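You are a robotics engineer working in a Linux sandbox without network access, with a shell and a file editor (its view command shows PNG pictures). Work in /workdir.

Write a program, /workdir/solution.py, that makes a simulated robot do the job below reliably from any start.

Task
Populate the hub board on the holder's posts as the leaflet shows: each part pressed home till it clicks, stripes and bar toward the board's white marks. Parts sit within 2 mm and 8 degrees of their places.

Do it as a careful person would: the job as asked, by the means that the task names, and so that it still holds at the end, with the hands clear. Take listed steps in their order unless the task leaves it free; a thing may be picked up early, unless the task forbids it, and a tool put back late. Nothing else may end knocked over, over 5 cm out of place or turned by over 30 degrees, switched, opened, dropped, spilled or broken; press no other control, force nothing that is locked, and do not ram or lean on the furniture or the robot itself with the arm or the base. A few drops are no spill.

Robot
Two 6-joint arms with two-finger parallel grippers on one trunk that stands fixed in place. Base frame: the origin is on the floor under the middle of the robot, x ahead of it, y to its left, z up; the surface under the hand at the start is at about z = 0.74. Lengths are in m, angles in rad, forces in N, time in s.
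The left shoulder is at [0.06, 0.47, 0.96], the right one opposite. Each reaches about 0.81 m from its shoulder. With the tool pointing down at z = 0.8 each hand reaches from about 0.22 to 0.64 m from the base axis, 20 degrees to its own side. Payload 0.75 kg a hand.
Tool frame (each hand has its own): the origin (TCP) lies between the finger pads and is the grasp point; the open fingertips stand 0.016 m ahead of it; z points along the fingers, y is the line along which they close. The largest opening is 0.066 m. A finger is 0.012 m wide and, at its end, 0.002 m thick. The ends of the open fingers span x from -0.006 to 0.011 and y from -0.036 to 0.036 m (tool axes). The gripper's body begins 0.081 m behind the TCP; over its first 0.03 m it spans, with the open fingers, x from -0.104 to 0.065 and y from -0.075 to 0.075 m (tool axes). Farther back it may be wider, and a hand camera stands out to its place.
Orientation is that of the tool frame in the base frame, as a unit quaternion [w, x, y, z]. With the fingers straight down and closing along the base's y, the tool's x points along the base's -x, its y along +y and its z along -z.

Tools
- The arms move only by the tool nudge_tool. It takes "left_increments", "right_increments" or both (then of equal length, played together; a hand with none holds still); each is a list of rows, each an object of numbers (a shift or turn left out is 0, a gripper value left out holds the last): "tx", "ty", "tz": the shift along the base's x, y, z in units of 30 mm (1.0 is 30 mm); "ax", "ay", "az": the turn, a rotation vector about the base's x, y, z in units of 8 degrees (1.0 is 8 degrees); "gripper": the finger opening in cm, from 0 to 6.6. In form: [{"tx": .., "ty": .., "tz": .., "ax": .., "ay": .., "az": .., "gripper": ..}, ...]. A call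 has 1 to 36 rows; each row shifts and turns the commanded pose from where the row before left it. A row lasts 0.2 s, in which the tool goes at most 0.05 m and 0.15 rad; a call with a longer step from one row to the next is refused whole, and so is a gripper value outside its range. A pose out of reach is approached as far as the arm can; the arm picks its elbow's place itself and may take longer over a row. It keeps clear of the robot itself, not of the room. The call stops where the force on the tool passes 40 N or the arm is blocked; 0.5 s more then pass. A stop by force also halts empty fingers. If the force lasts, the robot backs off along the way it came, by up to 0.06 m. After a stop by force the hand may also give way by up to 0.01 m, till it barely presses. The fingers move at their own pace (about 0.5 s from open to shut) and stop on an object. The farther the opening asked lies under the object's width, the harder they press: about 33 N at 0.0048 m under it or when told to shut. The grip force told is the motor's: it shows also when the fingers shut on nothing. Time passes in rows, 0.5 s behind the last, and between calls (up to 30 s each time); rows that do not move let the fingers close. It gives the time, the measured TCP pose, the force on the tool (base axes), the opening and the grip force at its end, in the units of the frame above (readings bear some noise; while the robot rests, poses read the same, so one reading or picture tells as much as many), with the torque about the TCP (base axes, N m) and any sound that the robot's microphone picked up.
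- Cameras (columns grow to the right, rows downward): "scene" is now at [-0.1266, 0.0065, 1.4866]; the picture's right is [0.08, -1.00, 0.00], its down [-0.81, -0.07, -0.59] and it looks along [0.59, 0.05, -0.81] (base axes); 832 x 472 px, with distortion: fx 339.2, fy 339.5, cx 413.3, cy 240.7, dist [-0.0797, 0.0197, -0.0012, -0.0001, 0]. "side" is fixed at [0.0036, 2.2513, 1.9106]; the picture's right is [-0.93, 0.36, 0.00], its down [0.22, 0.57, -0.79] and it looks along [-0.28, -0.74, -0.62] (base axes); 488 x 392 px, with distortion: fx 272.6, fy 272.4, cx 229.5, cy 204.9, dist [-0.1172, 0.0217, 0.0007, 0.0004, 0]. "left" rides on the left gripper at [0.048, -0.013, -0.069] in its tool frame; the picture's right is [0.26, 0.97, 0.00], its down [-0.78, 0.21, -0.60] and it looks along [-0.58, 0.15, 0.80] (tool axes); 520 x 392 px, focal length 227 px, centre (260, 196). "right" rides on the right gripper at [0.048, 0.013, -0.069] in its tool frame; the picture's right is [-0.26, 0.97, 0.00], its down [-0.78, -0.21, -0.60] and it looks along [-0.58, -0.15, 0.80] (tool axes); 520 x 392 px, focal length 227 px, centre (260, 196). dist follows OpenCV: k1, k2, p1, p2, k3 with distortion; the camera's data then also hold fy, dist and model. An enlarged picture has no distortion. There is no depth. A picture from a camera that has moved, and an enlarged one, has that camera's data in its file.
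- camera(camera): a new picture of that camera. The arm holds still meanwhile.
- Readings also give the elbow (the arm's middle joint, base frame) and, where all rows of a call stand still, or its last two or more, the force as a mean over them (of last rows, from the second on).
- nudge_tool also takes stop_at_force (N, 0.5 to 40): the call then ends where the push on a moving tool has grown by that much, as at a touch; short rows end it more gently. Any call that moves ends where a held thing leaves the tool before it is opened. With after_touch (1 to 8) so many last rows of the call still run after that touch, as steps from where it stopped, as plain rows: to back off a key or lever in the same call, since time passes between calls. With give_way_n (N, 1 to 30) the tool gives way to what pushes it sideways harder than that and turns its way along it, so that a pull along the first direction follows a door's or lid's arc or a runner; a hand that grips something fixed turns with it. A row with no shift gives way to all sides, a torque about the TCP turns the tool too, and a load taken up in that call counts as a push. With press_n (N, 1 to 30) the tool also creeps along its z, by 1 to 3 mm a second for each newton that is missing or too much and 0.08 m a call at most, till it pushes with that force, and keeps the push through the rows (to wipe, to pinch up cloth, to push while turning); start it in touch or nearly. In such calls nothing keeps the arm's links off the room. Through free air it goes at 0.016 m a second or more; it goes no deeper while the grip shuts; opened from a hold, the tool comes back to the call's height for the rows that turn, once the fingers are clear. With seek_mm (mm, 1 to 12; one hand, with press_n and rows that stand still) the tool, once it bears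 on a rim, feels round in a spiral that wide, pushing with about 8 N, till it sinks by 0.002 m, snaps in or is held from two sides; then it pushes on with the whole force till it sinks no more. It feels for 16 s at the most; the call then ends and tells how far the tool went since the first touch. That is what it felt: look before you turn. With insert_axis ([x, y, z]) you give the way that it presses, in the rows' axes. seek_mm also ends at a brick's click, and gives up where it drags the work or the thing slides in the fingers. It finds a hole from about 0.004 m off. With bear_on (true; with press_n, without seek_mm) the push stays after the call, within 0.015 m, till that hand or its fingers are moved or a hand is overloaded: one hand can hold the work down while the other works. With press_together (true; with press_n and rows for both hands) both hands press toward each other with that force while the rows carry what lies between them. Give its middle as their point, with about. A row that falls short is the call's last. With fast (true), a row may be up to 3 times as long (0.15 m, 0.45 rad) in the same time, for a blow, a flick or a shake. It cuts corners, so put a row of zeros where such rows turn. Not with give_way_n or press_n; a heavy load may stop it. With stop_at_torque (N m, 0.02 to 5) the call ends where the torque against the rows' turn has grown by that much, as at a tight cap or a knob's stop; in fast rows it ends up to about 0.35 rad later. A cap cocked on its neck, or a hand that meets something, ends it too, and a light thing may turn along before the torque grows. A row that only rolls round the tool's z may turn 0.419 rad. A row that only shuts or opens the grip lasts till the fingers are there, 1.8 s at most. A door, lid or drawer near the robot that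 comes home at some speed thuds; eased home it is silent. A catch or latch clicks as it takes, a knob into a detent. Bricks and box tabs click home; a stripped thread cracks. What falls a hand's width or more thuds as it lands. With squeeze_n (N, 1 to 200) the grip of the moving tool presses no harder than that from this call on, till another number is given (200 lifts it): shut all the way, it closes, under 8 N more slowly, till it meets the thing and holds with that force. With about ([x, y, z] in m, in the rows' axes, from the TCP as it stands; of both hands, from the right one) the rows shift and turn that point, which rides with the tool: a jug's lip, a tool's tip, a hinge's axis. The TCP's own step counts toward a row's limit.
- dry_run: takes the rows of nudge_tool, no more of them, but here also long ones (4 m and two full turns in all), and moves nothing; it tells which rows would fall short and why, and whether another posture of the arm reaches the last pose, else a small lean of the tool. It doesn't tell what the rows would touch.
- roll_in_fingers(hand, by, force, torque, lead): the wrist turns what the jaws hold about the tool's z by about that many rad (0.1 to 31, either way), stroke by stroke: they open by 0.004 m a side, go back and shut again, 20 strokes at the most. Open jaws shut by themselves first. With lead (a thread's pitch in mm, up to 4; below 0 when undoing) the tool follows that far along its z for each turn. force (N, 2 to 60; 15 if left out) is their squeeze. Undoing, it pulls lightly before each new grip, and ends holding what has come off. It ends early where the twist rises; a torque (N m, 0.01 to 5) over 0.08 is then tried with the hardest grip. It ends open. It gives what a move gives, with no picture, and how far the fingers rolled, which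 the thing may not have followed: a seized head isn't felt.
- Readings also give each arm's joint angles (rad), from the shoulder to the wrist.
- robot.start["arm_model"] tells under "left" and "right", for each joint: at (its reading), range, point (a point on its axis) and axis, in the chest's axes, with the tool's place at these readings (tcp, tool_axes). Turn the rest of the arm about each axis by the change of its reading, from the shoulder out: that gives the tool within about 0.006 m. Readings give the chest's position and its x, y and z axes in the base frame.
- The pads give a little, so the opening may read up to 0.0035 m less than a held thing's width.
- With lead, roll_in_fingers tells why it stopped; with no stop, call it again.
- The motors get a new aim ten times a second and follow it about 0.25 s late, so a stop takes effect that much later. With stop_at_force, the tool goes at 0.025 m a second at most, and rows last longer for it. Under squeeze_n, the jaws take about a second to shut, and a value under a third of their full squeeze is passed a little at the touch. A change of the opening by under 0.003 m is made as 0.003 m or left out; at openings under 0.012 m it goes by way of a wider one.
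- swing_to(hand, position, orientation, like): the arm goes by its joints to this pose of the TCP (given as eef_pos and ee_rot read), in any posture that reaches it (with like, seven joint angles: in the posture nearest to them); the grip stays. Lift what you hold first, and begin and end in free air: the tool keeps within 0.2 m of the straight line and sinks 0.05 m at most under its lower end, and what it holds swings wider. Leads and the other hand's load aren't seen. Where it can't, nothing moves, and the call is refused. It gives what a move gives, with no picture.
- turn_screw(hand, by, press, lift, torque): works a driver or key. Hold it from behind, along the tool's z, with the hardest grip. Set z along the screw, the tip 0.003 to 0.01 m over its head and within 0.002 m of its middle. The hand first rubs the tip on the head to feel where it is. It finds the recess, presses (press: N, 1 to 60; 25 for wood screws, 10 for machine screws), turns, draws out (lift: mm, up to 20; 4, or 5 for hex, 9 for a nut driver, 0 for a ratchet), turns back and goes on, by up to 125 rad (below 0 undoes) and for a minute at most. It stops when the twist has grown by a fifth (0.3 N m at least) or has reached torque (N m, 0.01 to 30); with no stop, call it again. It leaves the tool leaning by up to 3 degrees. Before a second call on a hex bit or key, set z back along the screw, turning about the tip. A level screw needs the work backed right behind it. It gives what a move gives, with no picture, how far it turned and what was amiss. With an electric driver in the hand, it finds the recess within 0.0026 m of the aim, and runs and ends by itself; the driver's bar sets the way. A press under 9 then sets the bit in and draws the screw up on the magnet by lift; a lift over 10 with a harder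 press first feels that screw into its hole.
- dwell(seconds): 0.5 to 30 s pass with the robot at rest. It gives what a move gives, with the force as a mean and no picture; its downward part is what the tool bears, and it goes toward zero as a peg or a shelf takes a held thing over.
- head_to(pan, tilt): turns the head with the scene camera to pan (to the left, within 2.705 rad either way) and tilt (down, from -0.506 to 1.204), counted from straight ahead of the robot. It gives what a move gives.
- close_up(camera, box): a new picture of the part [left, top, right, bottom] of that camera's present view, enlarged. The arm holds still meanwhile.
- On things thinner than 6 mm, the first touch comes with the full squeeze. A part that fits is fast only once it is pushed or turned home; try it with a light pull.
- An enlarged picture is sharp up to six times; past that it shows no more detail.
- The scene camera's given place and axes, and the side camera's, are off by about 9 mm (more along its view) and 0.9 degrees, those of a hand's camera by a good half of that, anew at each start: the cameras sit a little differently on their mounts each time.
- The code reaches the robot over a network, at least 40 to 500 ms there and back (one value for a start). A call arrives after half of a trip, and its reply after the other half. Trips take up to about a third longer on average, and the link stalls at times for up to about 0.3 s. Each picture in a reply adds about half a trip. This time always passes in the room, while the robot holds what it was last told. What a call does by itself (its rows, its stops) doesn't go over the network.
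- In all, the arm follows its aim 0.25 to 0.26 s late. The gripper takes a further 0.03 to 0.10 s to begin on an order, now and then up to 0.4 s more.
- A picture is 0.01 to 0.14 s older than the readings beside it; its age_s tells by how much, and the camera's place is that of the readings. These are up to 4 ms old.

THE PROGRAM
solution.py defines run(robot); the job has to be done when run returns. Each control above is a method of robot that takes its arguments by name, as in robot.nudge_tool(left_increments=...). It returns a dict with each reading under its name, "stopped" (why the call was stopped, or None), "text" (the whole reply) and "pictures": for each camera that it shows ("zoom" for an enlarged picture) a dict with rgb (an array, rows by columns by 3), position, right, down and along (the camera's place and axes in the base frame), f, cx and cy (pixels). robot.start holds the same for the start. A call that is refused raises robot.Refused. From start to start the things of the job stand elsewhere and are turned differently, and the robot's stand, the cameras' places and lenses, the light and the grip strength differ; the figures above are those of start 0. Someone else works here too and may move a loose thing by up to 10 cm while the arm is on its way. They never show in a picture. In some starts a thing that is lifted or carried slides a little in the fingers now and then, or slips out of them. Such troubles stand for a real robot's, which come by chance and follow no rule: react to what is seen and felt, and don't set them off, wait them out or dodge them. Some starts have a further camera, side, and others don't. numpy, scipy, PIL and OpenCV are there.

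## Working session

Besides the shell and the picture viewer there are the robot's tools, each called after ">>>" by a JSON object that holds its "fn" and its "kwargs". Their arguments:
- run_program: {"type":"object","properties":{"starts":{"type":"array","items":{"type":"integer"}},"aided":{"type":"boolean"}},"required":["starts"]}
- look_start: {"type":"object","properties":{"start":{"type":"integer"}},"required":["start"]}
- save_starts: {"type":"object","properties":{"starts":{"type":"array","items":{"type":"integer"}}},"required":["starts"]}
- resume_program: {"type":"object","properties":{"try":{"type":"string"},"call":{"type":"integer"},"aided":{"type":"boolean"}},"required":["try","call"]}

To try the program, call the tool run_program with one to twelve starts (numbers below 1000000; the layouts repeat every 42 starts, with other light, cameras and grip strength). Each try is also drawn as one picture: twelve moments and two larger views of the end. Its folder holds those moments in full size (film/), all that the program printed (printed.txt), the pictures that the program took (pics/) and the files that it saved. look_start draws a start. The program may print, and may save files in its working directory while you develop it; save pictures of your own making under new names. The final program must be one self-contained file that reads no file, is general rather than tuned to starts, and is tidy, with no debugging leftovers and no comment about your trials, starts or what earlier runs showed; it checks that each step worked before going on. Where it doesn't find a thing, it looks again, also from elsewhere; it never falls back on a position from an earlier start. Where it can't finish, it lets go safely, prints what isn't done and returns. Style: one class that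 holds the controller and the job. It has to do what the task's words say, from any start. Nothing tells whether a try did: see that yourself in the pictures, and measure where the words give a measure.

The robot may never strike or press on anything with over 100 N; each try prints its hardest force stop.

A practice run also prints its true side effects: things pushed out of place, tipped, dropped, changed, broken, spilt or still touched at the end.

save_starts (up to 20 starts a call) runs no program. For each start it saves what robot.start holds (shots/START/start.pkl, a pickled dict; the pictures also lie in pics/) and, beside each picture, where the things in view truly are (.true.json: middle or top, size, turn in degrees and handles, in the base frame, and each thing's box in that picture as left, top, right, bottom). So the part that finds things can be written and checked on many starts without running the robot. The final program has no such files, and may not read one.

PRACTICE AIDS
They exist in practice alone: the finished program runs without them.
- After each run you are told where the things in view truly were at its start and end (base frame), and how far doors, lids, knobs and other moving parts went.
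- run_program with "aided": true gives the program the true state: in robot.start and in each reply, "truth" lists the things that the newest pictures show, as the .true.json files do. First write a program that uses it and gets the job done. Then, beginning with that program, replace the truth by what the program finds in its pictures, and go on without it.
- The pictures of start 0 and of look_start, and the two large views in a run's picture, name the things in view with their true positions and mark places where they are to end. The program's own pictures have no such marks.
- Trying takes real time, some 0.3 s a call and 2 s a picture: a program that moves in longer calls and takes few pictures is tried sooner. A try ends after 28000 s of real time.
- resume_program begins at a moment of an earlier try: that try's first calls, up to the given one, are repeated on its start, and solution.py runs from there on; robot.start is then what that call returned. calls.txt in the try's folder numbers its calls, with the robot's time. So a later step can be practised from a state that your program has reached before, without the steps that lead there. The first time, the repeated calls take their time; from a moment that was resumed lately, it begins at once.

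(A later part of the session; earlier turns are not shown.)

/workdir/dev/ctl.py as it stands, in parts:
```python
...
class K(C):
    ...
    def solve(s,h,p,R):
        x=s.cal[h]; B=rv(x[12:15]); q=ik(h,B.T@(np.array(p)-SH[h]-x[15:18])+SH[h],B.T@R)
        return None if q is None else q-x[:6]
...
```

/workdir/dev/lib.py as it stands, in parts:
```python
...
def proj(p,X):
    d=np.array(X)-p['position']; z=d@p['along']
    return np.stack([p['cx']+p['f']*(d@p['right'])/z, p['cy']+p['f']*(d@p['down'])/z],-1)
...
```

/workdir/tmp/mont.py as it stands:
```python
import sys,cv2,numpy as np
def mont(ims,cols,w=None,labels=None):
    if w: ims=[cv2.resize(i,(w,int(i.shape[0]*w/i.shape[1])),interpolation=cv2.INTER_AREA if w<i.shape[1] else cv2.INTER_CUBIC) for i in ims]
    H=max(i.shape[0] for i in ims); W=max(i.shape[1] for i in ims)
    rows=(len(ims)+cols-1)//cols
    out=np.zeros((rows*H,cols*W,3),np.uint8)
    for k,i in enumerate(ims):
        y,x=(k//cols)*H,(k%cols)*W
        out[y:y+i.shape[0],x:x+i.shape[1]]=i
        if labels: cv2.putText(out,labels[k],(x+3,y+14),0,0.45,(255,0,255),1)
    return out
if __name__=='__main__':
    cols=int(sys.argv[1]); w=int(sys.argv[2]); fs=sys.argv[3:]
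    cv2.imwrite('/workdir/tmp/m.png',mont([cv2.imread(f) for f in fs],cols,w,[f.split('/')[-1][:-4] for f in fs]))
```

```bash
cd /workdir; cat > tmp/a.py <<'E'
import sys; sys.path.insert(0,'dev')
from ctl import *
import re,collections
L,P=pickle.load(open('runs/017_start0/log.pkl','rb'))
np.set_printoptions(precision=2,suppress=True)
print(collections.Counter(re.sub(r'[-\d.]+','#',x.split(':')[0]) for l in L for x in l[5].split('\n')).most_common()[15:])
for i in (2,3,5,6,7,17,18):
    q0,q1=L[i-1][1],L[i][1]
    for n in range(1,200):
        A=[fk('left',q0+(q1-q0)*t) for t in np.arange(n+1)/n]
        if all(np.linalg.norm(a[0]-b[0])<=.03 and np.linalg.norm(lg(a[1]@b[1].T))<0.14 for a,b in zip(A,A[1:])): break
    print(i,n,q0,q1,float(L[i][5].split('\n')[0][2:])-float(L[i-1][5].split('\n')[0][2:]))
E
python3 tmp/a.py
```

```text
[('right_joint angles', 173), ('right_elbow', 173), ('chest position', 173), ('chest axes', 173), ('head pan, tilt', 173), ('left_mean force', 164), ('right_mean force', 164), ("right joints allow a turn about the tool's z of", 98), ("left joints allow a turn about the tool's z of", 75), ('right hand out of reach, approached as far as the arm can', 5), ('left hand out of reach, approached as far as the arm can', 4)]
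2 22 [ 0.67  0.91  0.85  0.55  1.04 -1.15] [0.45 0.22 2.21 0.8  0.82 1.11] 5.5
3 3 [0.45 0.22 2.21 0.8  0.82 1.11] [0.43 0.44 2.26 1.05 0.64 0.78] 1.8000000000000114
5 32 [0.44 0.25 2.23 0.88 0.77 1.01] [ 1.13  0.3   2.22 -0.83  0.78 -1.25] 7.599999999999994
6 2 [ 1.13  0.3   2.22 -0.83  0.78 -1.25] [ 1.17  0.48  2.22 -1.2   0.69 -0.73] 1.2000000000000028
7 17 [ 1.17  0.48  2.22 -1.2   0.69 -0.73] [ 0.83  0.48  2.14 -0.33  0.5   0.39] 4.900000000000006
17 32 [0.69 0.47 1.92 0.78 0.82 1.27] [ 1.28  0.47  1.96 -0.75  0.83 -1.37] 7.5
18 3 [ 1.28  0.47  1.96 -0.75  0.83 -1.37] [ 1.32  0.64  2.   -1.18  0.65 -0.81] 1.3999999999999915
```

```bash
cd /workdir; cat > tmp/a.py <<'E'
import sys; sys.path.insert(0,'dev')
from ctl import *
L,P=pickle.load(open('runs/017_start0/log.pkl','rb'))
for i,l in enumerate(L):
    for x in l[5].split('\n'):
        if 'reach' in x: print(i,x[:400])
E
python3 tmp/a.py
```

```text
6 left hand out of reach, approached as far as the arm can: row 2 (row 2: the arm would meet the robot's body; short by 0.022 m and 0.07 rad)
18 left hand out of reach, approached as far as the arm can: row 3 (row 3: the arm would meet the robot's body; short by 0.023 m and 0.052 rad)
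30 left hand out of reach, approached as far as the arm can: row 3 (row 3: the arm would meet the robot's body; short by 0.021 m and 0.07 rad)
42 left hand out of reach, approached as far as the arm can: row 4 (row 4: the arm would meet the robot's body; short by 0.007 m and 0.017 rad)
76 right hand out of reach, approached as far as the arm can: row 20 (row 20: the arm would meet the robot's body; short by 0.004 m and 0.017 rad)
86 right hand out of reach, approached as far as the arm can: row 11 (row 11: the arm would meet the robot's body; short by 0.013 m and 0.122 rad)
122 right hand out of reach, approached as far as the arm can: row 10 (row 10: the arm would meet the robot's body; short by 0.01 m and 0.087 rad)
143 right hand out of reach, approached as far as the arm can: row 12 (row 12: joint 2 at its end (1 is at the shoulder); short by 0.003 m and 0.14 rad)
172 right hand out of reach, approached as far as the arm can: row 23 (row 23: joint 2 at its end (1 is at the shoulder); short by 0.002 m and 0.07 rad)
```

```bash
cd /workdir
cat > tmp/a.py <<'E'
import sys; sys.path.insert(0,'dev'); sys.path.insert(0,'tmp')
from ctl import *
from mont import mont
L,P=pickle.load(open('runs/017_start0/log.pkl','rb'))
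ims=[];lab=[]
for i,p in enumerate(P):
    u,v=proj(p,p['X']); s=p['f']/np.linalg.norm(p['X']-p['position'])*.032
    M=np.array([[s/190,0,u-s/2],[0,s/190,v-s/2]]); ims.append(cv2.warpAffine(p['rgb'][:,:,::-1],M,(190,190),flags=cv2.INTER_AREA|cv2.WARP_INVERSE_MAP)); lab.append(f"{i} {p['name']}")
cv2.imwrite('tmp/m.png',mont(ims,10,None,lab))
E
python3 tmp/a.py
```

```text
(no output)
```

View /workdir/tmp/m.png

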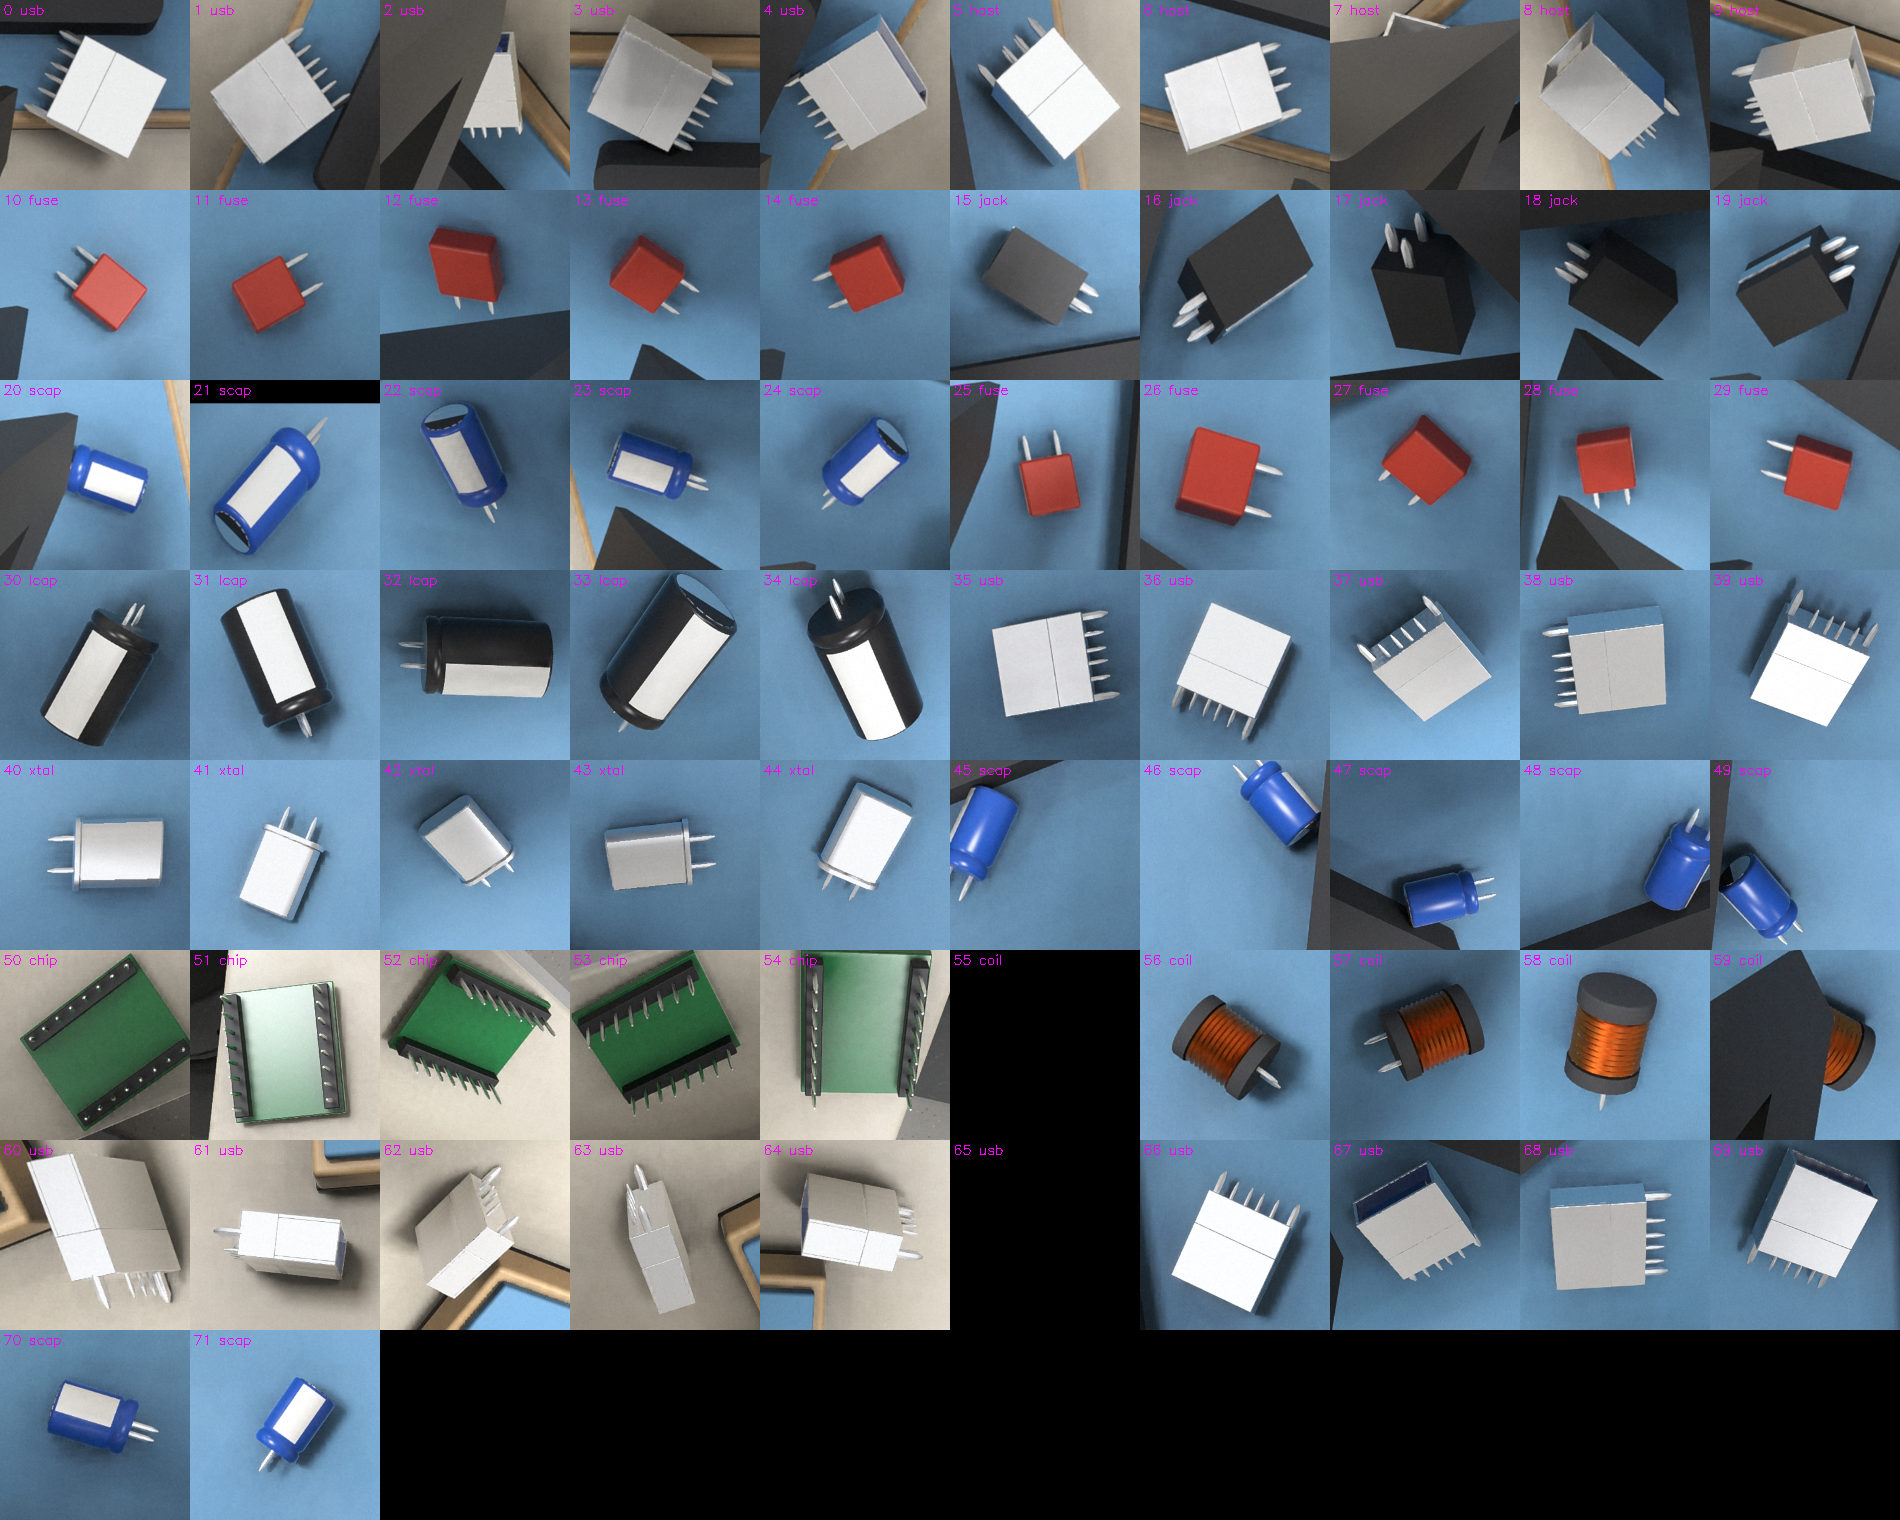

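```bash
cd /workdir; cat > tmp/a.py <<'E'
import sys; sys.path.insert(0,'dev'); sys.path.insert(0,'tmp')
from ctl import *
from mont import mont
ims=[];lab=[]
for st in list(range(1,42,2))+[42,43,84]:
    d=pickle.load(open(f'shots/{st}/start.pkl','rb')); p=d['pictures']['scene']
    u,v=proj(p,[.47,0,.75]); s=p['f']/340*400
    M=np.array([[s/400,0,u-s/2],[0,s/400,v-s*.28]]); ims.append(cv2.warpAffine(p['rgb'][:,:,::-1],M,(400,220),flags=cv2.INTER_AREA|cv2.WARP_INVERSE_MAP)); lab.append(str(st))
cv2.imwrite('tmp/m.png',mont(ims,4,None,lab))
E
python3 tmp/a.py
```

```text
(no output)
```

View /workdir/tmp/m.png

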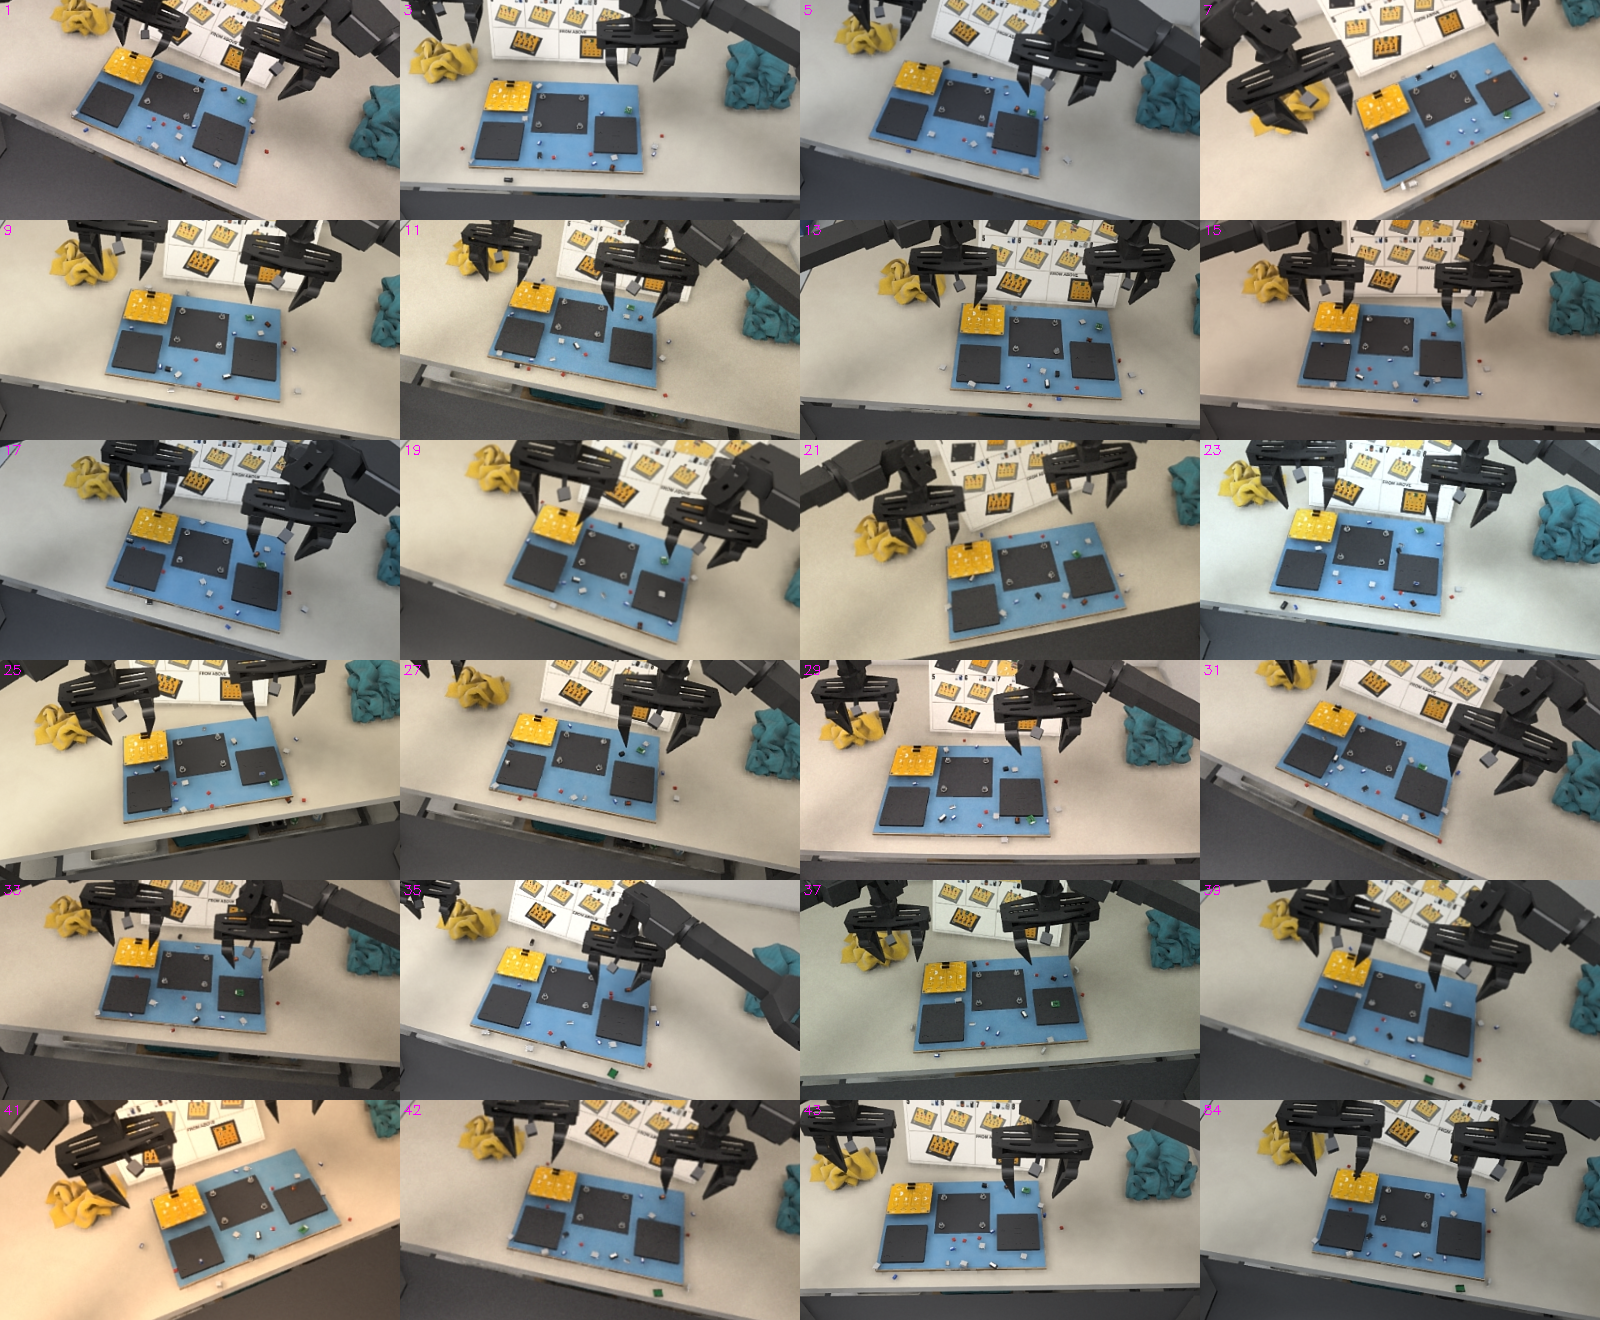

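```bash
cd /workdir; cat > dev/vis.py <<'E'
import numpy as np, cv2
from scipy.spatial.transform import Rotation as Rot
from scipy.spatial import cKDTree
from scipy import sparse
X_,Y_,Z_=np.eye(3)
def unit(v): v=np.asarray(v,float); return v/np.linalg.norm(v,axis=-1,keepdims=True)
def rv(w): return Rot.from_rotvec(w).as_matrix()

# edge rows: x y z, tangent, limb radius, weight
def line(a,b,w=1.,r=0.,step=1.):
    a,b=np.array(a,float),np.array(b,float); L=np.linalg.norm(b-a); n=max(1,round(L/step)); t=(np.arange(n)+.5)/n
    return np.c_[a+t[:,None]*(b-a),np.tile((b-a)/L,(n,1)),np.full(n,r),np.full(n,w*L/n)]
def rect(sx,sy,z,w=1.,x=0,y=0):
    c=[(x+i*sx/2,y+j*sy/2,z) for i,j in((-1,-1),(1,-1),(1,1),(-1,1))]
    return np.vstack([line(c[i-1],c[i],w,step=1.4) for i in range(4)])
def box(sx,sy,z0,z1,w=1.,x=0,y=0):
    return np.vstack([rect(sx,sy,z,w,x,y) for z in(z0,z1)]+[line((x+i*sx/2,y+j*sy/2,z0),(x+i*sx/2,y+j*sy/2,z1),w,step=1.4) for i in(-1,1) for j in(-1,1)])
def ring(r,z,w=1.,x=0,a0=0,a1=2*np.pi):
    n=round(r*(a1-a0)/1.2); a=a0+(np.arange(n)+.5)*(a1-a0)/n; c,s=np.cos(a),np.sin(a)
    return np.c_[x+r*c,r*s,np.full(n,z),-s,c,0*a,0*a,np.full(n,w*r*(a1-a0)/n)]
def limbs(r,z0,z1,w=1.,x=0,y=0): return np.vstack([line((x,y,z0),(x,y,z1),w,s*r) for s in(-1,1)])
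def pins(P,r,L,w=1.5):
    out=[]
    for x,y in P:
        e=limbs(r,-L+.4,-.3,w,x,y); e[:,6]*=np.clip((e[:,2]+L)/2.2+.25,0,1); out.append(e)
    return np.vstack(out)
DIM=dict(fuse=dict(sx=8.4,sy=4.,h=8.5,r=.45,L=4.5),xtal=dict(sx=10.4,sy=4.,h=13,fx=11.2,fy=4.8,fh=.8,r=.4,L=4.2),
 scap=dict(R=4.,h=11.5,r=.4,L=4.3,a=.6,s0=3.,s1=11.),lcap=dict(R=6.25,h=20,r=.45,L=4.3,a=.6,s0=3.5,s1=19.3),coil=dict(R=6.,h=14,f=2.5,Rw=5.5,r=.45,L=4.3),
 usb=dict(sx=14.,sy=6.,h=15,seam=5.,r=.65,L=4.3,r2=.35,L2=3.5),host=dict(sx=12.,sy=11.,h=16,seam=7.,r=.65,L=4.3,r2=.35,L2=3.5),jack=dict(sx=9.5,sy=9.5,h=14,r=.65,L=4.3),
 chip=dict(sx=22.,sy=18.6,z0=2.5,z1=4.1,bx=20.3,by=2.5,r=.3,L=5.))
def model(k,d=None):
    d=type('D',(),d or DIM[k]); E=[]; solids=[]
    if k in('fuse','usb','host','jack'):
        E+=[box(d.sx,d.sy,0,d.h)]; solids=[(0,0,0,d.h,d.sx/2,d.sy/2)]
        P={'fuse':[(-2.54,0),(2.54,0)],'usb':[(-6.5,0),(6.5,0)],'host':[(-5.4,0),(5.4,0)],'jack':[(-3.2,0),(3.2,0),(0,3.2)]}[k]; E+=[pins(P,d.r,d.L)]
        if k=='usb': E+=[pins([(x,2) for x in(-3.5,-1,1,3.5)],d.r2,d.L2),rect(d.sx,d.sy,d.seam,.3)]
        if k=='host': E+=[pins([(x,y) for x in(-1.25,1.25) for y in(1.2,3.4)],d.r2,d.L2),rect(d.sx,d.sy,d.seam,.3)]
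    if k=='xtal':
        for sx,sy,z,w in((d.sx,d.sy,d.h,1),(d.fx,d.fy,0,1),(d.fx,d.fy,d.fh,.5)):
            c=(sx-sy)/2; E+=[line((-c,s*sy/2,z),(c,s*sy/2,z),w) for s in(-1,1)]+[ring(sy/2,z,w,c,-np.pi/2,np.pi/2),ring(sy/2,z,w,-c,np.pi/2,1.5*np.pi)]
        c=(d.sx-d.sy)/2; E+=[limbs(d.sy/2,d.fh,d.h,1,s*c) for s in(-1,1)]+[pins([(-2.44,0),(2.44,0)],d.r,d.L)]
        solids=[(0,0,0,d.h,c+.2,d.sy/2),(c,0,0,d.h,d.sy/2,0),(-c,0,0,d.h,d.sy/2,0)]
    if k in('scap','lcap'):
        p=1.75 if k=='scap' else 2.5
        E+=[limbs(d.R,2.5,d.h-.3),ring(d.R-.2,d.h-.1),ring(d.R-.25,.15),pins([(-p,0),(p,0)],d.r,d.L)]
        E+=[line((d.R*np.cos(d.a),s*d.R*np.sin(d.a),d.s0),(d.R*np.cos(d.a),s*d.R*np.sin(d.a),d.s1)) for s in(-1,1)]+[ring(d.R,z,1,0,-d.a,d.a) for z in(d.s0,d.s1)]
        solids=[(0,0,.3,d.h-.2,d.R-.2,0)]
    if k=='coil':
        E+=[ring(d.R,0),ring(d.R,d.h),ring(d.R,d.f),ring(d.R,d.h-d.f),limbs(d.R,0,d.f),limbs(d.R,d.h-d.f,d.h),limbs(d.Rw,d.f,d.h-d.f,.5),pins([(-3.75,0),(3.75,0)],d.r,d.L,2.5)]
        solids=[(0,0,0,d.f,d.R,0),(0,0,d.h-d.f,d.h,d.R,0),(0,0,0,d.h,d.Rw,0)]
    if k=='chip':
        E+=[box(d.sx,d.sy,d.z0,d.z1)]+[box(d.bx,d.by,0,d.z0,.6,0,s*7.62) for s in(-1,1)]+[pins([(2.54*(i-3.5),s*7.62) for i in range(8) for s in(-1,1)],d.r,d.L,.4)]
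        solids=[(0,0,d.z0,d.z1,d.sx/2,d.sy/2)]+[(0,s*7.62,0,d.z0,d.bx/2,d.by/2) for s in(-1,1)]
    E=np.vstack(E); return dict(E=E.astype(np.float32),solids=solids,mid=np.array([0,0,(E[:,2].max()-d.L)/2]))

def hidden(solids,P,D):
    "whether rays from P along D run into a solid"
    out=np.zeros(P.shape[:-1],bool); D=np.where(np.abs(D)<1e-6,1e-6,D); I=1/D; m=.12
    for x,y,z0,z1,a,b in solids:
        t0,t1=(z0+m-P[...,2])*I[...,2],(z1-m-P[...,2])*I[...,2]; lo,hi=np.minimum(t0,t1),np.maximum(t0,t1)
        px,py=P[...,0]-x,P[...,1]-y
        if b:
            for p,s,i in((px,a-m,I[...,0]),(py,b-m,I[...,1])):
                c,w=-p*i,s*np.abs(i); lo,hi=np.maximum(lo,c-w),np.minimum(hi,c+w)
        else:
            A=D[...,0]**2+D[...,1]**2; c=-(px*D[...,0]+py*D[...,1])/A; w2=c*c-(px*px+py*py-(a-m)**2)/A
            w=np.where(w2>0,np.sqrt(np.abs(w2)),-1); lo,hi=np.maximum(lo,c-w),np.minimum(hi,c+w)
        out|=(hi>lo)&(hi>0)
    return out
def outline(M,R,t,view):
    "image points, normals and visible weights of the model's edges for poses R, t (mm)"
    E=M['E']; c=np.einsum('hi,hij->hj',view['C']-t,R).astype(np.float32); D=c[:,None]-E[:,:3]; T=E[:,3:6]
    P=E[:,:3]+E[:,6:7]*(lambda n:n/(np.linalg.norm(n,axis=-1,keepdims=True)+1e-6))(np.cross(T,D)); w=E[:,7]*~hidden(M['solids'],P,D)
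    A=(view['R'].T@R).astype(np.float32).transpose(0,2,1); Y=P@A+((t-view['C'])@view['R']).astype(np.float32)[:,None]; T=T@A
    uv=Y[...,:2]/Y[...,2:]; d=T[...,:2]-uv*T[...,2:]; L=np.linalg.norm(d,axis=-1)+1e-6
    return uv*view['d'],np.stack([-d[...,1],d[...,0]],-1)/L[...,None],w*L,Y
PX,HALF=.125,22.
def crop(pic,X):
    "view centred on X (mm), with sub-pixel edge elements in mm"
    C=pic['position']*1e3; Rc=np.c_[pic['right'],pic['down'],pic['along']]; z=unit(X-C); x=unit(np.cross(Rc[:,1],z)); R=np.c_[x,np.cross(z,x),z]; d=np.linalg.norm(X-C)
    n=int(2*HALF/PX); Kv=np.array([[d/PX,0,n/2-.5],[0,d/PX,n/2-.5],[0,0,1]]); Kp=np.array([[pic['f'],0,pic['cx']-.5],[0,pic['f'],pic['cy']-.5],[0,0,1]])
    H=Kp@Rc.T@R@np.linalg.inv(Kv); s=pic['f']/(d/PX); src=pic['rgb'].astype(np.float32)
    if s>1.2: src=cv2.GaussianBlur(src,(0,0),.45*s)
    img=cv2.warpPerspective(src,H,(n,n),flags=cv2.INTER_CUBIC|cv2.WARP_INVERSE_MAP,borderMode=cv2.BORDER_REPLICATE)
    ok=cv2.erode(cv2.warpPerspective(np.ones(src.shape[:2],np.uint8),H,(n,n),flags=cv2.INTER_NEAREST|cv2.WARP_INVERSE_MAP),np.ones((7,7)))
    g=cv2.GaussianBlur(np.sqrt(np.maximum(img,0)+8),(0,0),max(.9,.9/s)); gx,gy=(cv2.Sobel(g,-1,a,1-a)/8 for a in(1,0))
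    xx,yy,xy=(gx*gx).sum(2),(gy*gy).sum(2),(gx*gy).sum(2); th=.5*np.arctan2(2*xy,xx-yy); m=np.sqrt(np.hypot(xx-yy,2*xy))
    v,u=np.nonzero((m>.03)&(ok>0)); c,sn=np.cos(th[v,u]),np.sin(th[v,u]); k=max(1,1/s)
    at=lambda o:cv2.remap(m,(np.arange(n,dtype=np.float32)[None]+o*np.cos(th)),(np.arange(n,dtype=np.float32)[:,None]+o*np.sin(th)),cv2.INTER_LINEAR)[v,u]
    a,b,m0=at(-1),at(1),m[v,u]; sharp=(m0-np.minimum(at(-3.5*k),at(3.5*k)))*k; noise=np.median(m)*k
    keep=(m0>a)&(m0>=b)&(sharp>max(.05,3*noise))&(sharp>.45*m0*k); o=((a-b)/(2*(a+b-2*m0)-1e-9))[keep]
    c,sn=c[keep],sn[keep]; P=(np.c_[u[keep]+o*c,v[keep]+o*sn]-n/2+.5)*PX; st=np.clip(sharp[keep]/.25,0,1)**.5
    return dict(C=C,R=R,d=d,img=img,ok=ok,P=P,N=np.c_[c,sn],s=st)
def match(view,uv,nrm,lam):
    trees=view.setdefault('trees',{}); key=lambda p,n:np.concatenate([p,lam*(n[...,:1]**2-n[...,1:]**2),2*lam*n[...,:1]*n[...,1:]],-1)
    if lam not in trees: trees[lam]=cKDTree(key(view['P'],view['N']))
    d,i=trees[lam].query(key(uv,nrm),distance_upper_bound=2*lam); far=~np.isfinite(d); i[far]=0
    return np.where(far,99,d),i
def seen(view,uv):
    i=np.clip((uv/PX+len(view['ok'])/2).astype(int),0,len(view['ok'])-1); return view['ok'][i[...,1],i[...,0]]
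def refine(M,R,t,views,sigmas=(1,1,.6,.6,.35,.35,.2,.2)):
    R,t=R.copy(),t.copy()
    for sg in sigmas:
        A=np.zeros((len(R),6,6)); b=np.zeros((len(R),6)); mid=t+R@M['mid']; hit=tot=0
        for v in views:
            uv,nrm,w,Y=outline(M,R,t,v); w=w*seen(v,uv); k=w>0; d=np.full(w.shape,99.); i=np.zeros(w.shape,int); d[k],i[k]=match(v,uv[k],nrm[k],1.5*sg if sg>.3 else .4)
            e=((v['P'][i]-uv)*nrm).sum(-1); g=np.exp(-.5*(d/sg)**2)*v['s'][i]*w
            n3=np.concatenate([nrm,-(nrm*uv).sum(-1,keepdims=True)/v['d']],-1)*(v['d']/Y[...,2:])@v['R'].T
            J=np.concatenate([np.cross(Y@v['R'].T+v['C']-mid[:,None],n3),n3],-1)
            A+=(J*g[...,None]).transpose(0,2,1)@J; b+=np.einsum('hn,hnj->hj',g*e,J); hit=hit+g.sum(1); tot=tot+w.sum(1)
        x=np.linalg.solve(A+np.diag([20,20,20,.5,.5,.5]),b[...,None])[...,0]; R=rv(x[:,:3])@R; t=mid+x[:,3:]-R@M['mid']
    return R,t,hit,tot
def search(M,Rs,views,X,reach=4.5,top=24):
    "best poses among the rotations Rs with the part's middle near X"
    cell=.75; k=int(reach/cell); n=int(2*HALF/cell); S=0; t=X-Rs@M['mid']; g=np.arange(-k,k+1)
    G=np.stack(np.meshgrid(g,g,g),-1).reshape(-1,3); G=G[np.linalg.norm(G,axis=1)<=k]
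    for v in views:
        if v.get('reach')!=reach:
            a=np.arange(8)*np.pi/8; c=(np.arange(n)+.5)*cell-HALF; uv=np.stack(np.meshgrid(c,c),-1)
            d,i=match(v,np.broadcast_to(uv,(8,n,n,2)),np.broadcast_to(np.c_[np.cos(a),np.sin(a)][:,None,None],(8,n,n,2)),1.)
            F=np.pad((np.exp(-.5*(d/.75)**2)*v['s'][i]-.3)*seen(v,uv),((0,0),(k,k),(k,k))).astype(np.float32)
            v['reach'],v['F']=reach,np.lib.stride_tricks.sliding_window_view(F,(2*k+1,)*2,(1,2)).reshape(8*n*n,-1)
        uv,nrm,w,_=outline(M,Rs,t,v); h,j=np.nonzero(w); ij=np.clip(((uv[h,j]+HALF)/cell).astype(int),0,n-1)
        b=np.round(np.arctan2(nrm[h,j,1],nrm[h,j,0])*8/np.pi).astype(int)%8
        T=sparse.csr_matrix((w[h,j].astype(np.float32),(h,(b*n+ij[:,1])*n+ij[:,0])),(len(Rs),8*n*n))
        o=np.round(G@v['R'][:,:2]).astype(int)+k; S=S+(T@v['F'])[:,o[:,1]*(2*k+1)+o[:,0]]
    best=S.max(1); I=[]
    for i in np.argsort(-best)[:40*top]:
        if all(np.sum(Rs[i]*Rs[j])<2.85 for j in I): I.append(i)
        if len(I)==top: break
    return Rs[I],t[I]+G[S[I].argmax(1)]*cell
def draw(M,R,t,v,z=1):
    im=cv2.resize(np.clip(v['img'],0,255).astype(np.uint8)[:,:,::-1],None,fx=z,fy=z,interpolation=cv2.INTER_CUBIC); uv,nrm,w,_=outline(M,R[None],t[None],v); n=len(im)
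    for p,d in zip(uv[0][w[0]>0],nrm[0][w[0]>0]):
        a,b=[tuple((((p+s*.3*np.array([-d[1],d[0]]))/PX*z+n/2-.5)*16).astype(int).tolist()) for s in(-1,1)]; cv2.line(im,a,b,(0,255,0),1,cv2.LINE_AA,4)
    return im
E
cat > tmp/f1.py <<'E'
import sys; sys.path.insert(0,'dev'); sys.path.insert(0,'tmp')
from vis import *
from mont import mont
import pickle,time
L,P=pickle.load(open('runs/017_start0/log.pkl','rb'))
SETS=[[0,1,4],[5,6,8,9],[10,11,12,13],[15,16,18,19],[21,22,23,24],[25,26,27,28],[30,31,33,34],[35,37,38,39],[40,41,42,44],[50,51,52,53],[56,57,58],[60,61,62,63],[66,67,68,69]]
Rs=Rot.random(6000,random_state=0).as_matrix(); ims=[]; out=[]
for I in SETS:
    k=P[I[0]]['name']; X=P[I[0]]['X']*1e3; t0=time.time(); V=[crop(P[i],X) for i in I]; M=model(k); t1=time.time()
    R,t=search(M,Rs,V,X); t2=time.time(); R,t,hit,tot=refine(M,R,t,V); s=hit-.25*tot; o=np.argsort(-s); i=o[0]
    print(k,'%.1f %.1f %.1f'%(t1-t0,t2-t1,time.time()-t2),np.round(s[o[:6]]),'frac %.2f'%(hit[i]/tot[i]),np.round(t[i]+R[i]@M['mid']-X,1),np.round(R[i][2],2),'yaw x',np.round(np.degrees(np.arctan2(R[i][1,0],R[i][0,0]))),'z',np.round(np.degrees(np.arctan2(R[i][1,2],R[i][0,2]))))
    ims+=[draw(M,R[i],t[i],v)[56:-56,56:-56] for v in V]+[np.zeros((9,9,3),np.uint8)]*(4-len(V)); out.append((k,I,X,R[i],t[i]))
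cv2.imwrite('tmp/m.png',mont(ims,8)); pickle.dump(out,open('tmp/f1.pkl','wb'))
E
python3 tmp/f1.py
```

```text
Traceback (most recent call last):
  File "/workdir/tmp/f1.py", line 9, in <module>
    k=P[I[0]]['name']; X=P[I[0]]['X']*1e3; t0=time.time(); V=[crop(P[i],X) for i in I]; M=model(k); t1=time.time()
                                                              ~~~~^^^^^^^^
  File "/workdir/dev/vis.py", line 90, in crop
    a,b,m0=at(-1),at(1),m[v,u]; sharp=(m0-np.minimum(at(-3.5*k),at(3.5*k)))*k; noise=np.median(m)*k
                                                     ~~^^^^^^^^
  File "/workdir/dev/vis.py", line 89, in <lambda>
    at=lambda o:cv2.remap(m,(np.arange(n,dtype=np.float32)[None]+o*np.cos(th)),(np.arange(n,dtype=np.float32)[:,None]+o*np.sin(th)),cv2.INTER_LINEAR)[v,u]
                ~~~~~~~~~^^^^^^^^^^^^^^^^^^^^^^^^^^^^^^^^^^^^^^^^^^^^^^^^^^^^^^^^^^^^^^^^^^^^^^^^^^^^^^^^^^^^^^^^^^^^^^^^^^^^^^^^^^^^^^^^^^^^^^^^^^^^
cv2.error: OpenCV(4.12.0) /io/opencv/modules/imgproc/src/imgwarp.cpp:1821: error: (-215:Assertion failed) ((map1.type() == CV_32FC2 || map1.type() == CV_16SC2) && map2.empty()) || (map1.type() == CV_32FC1 && map2.type() == CV_32FC1) in function 'remap'
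```

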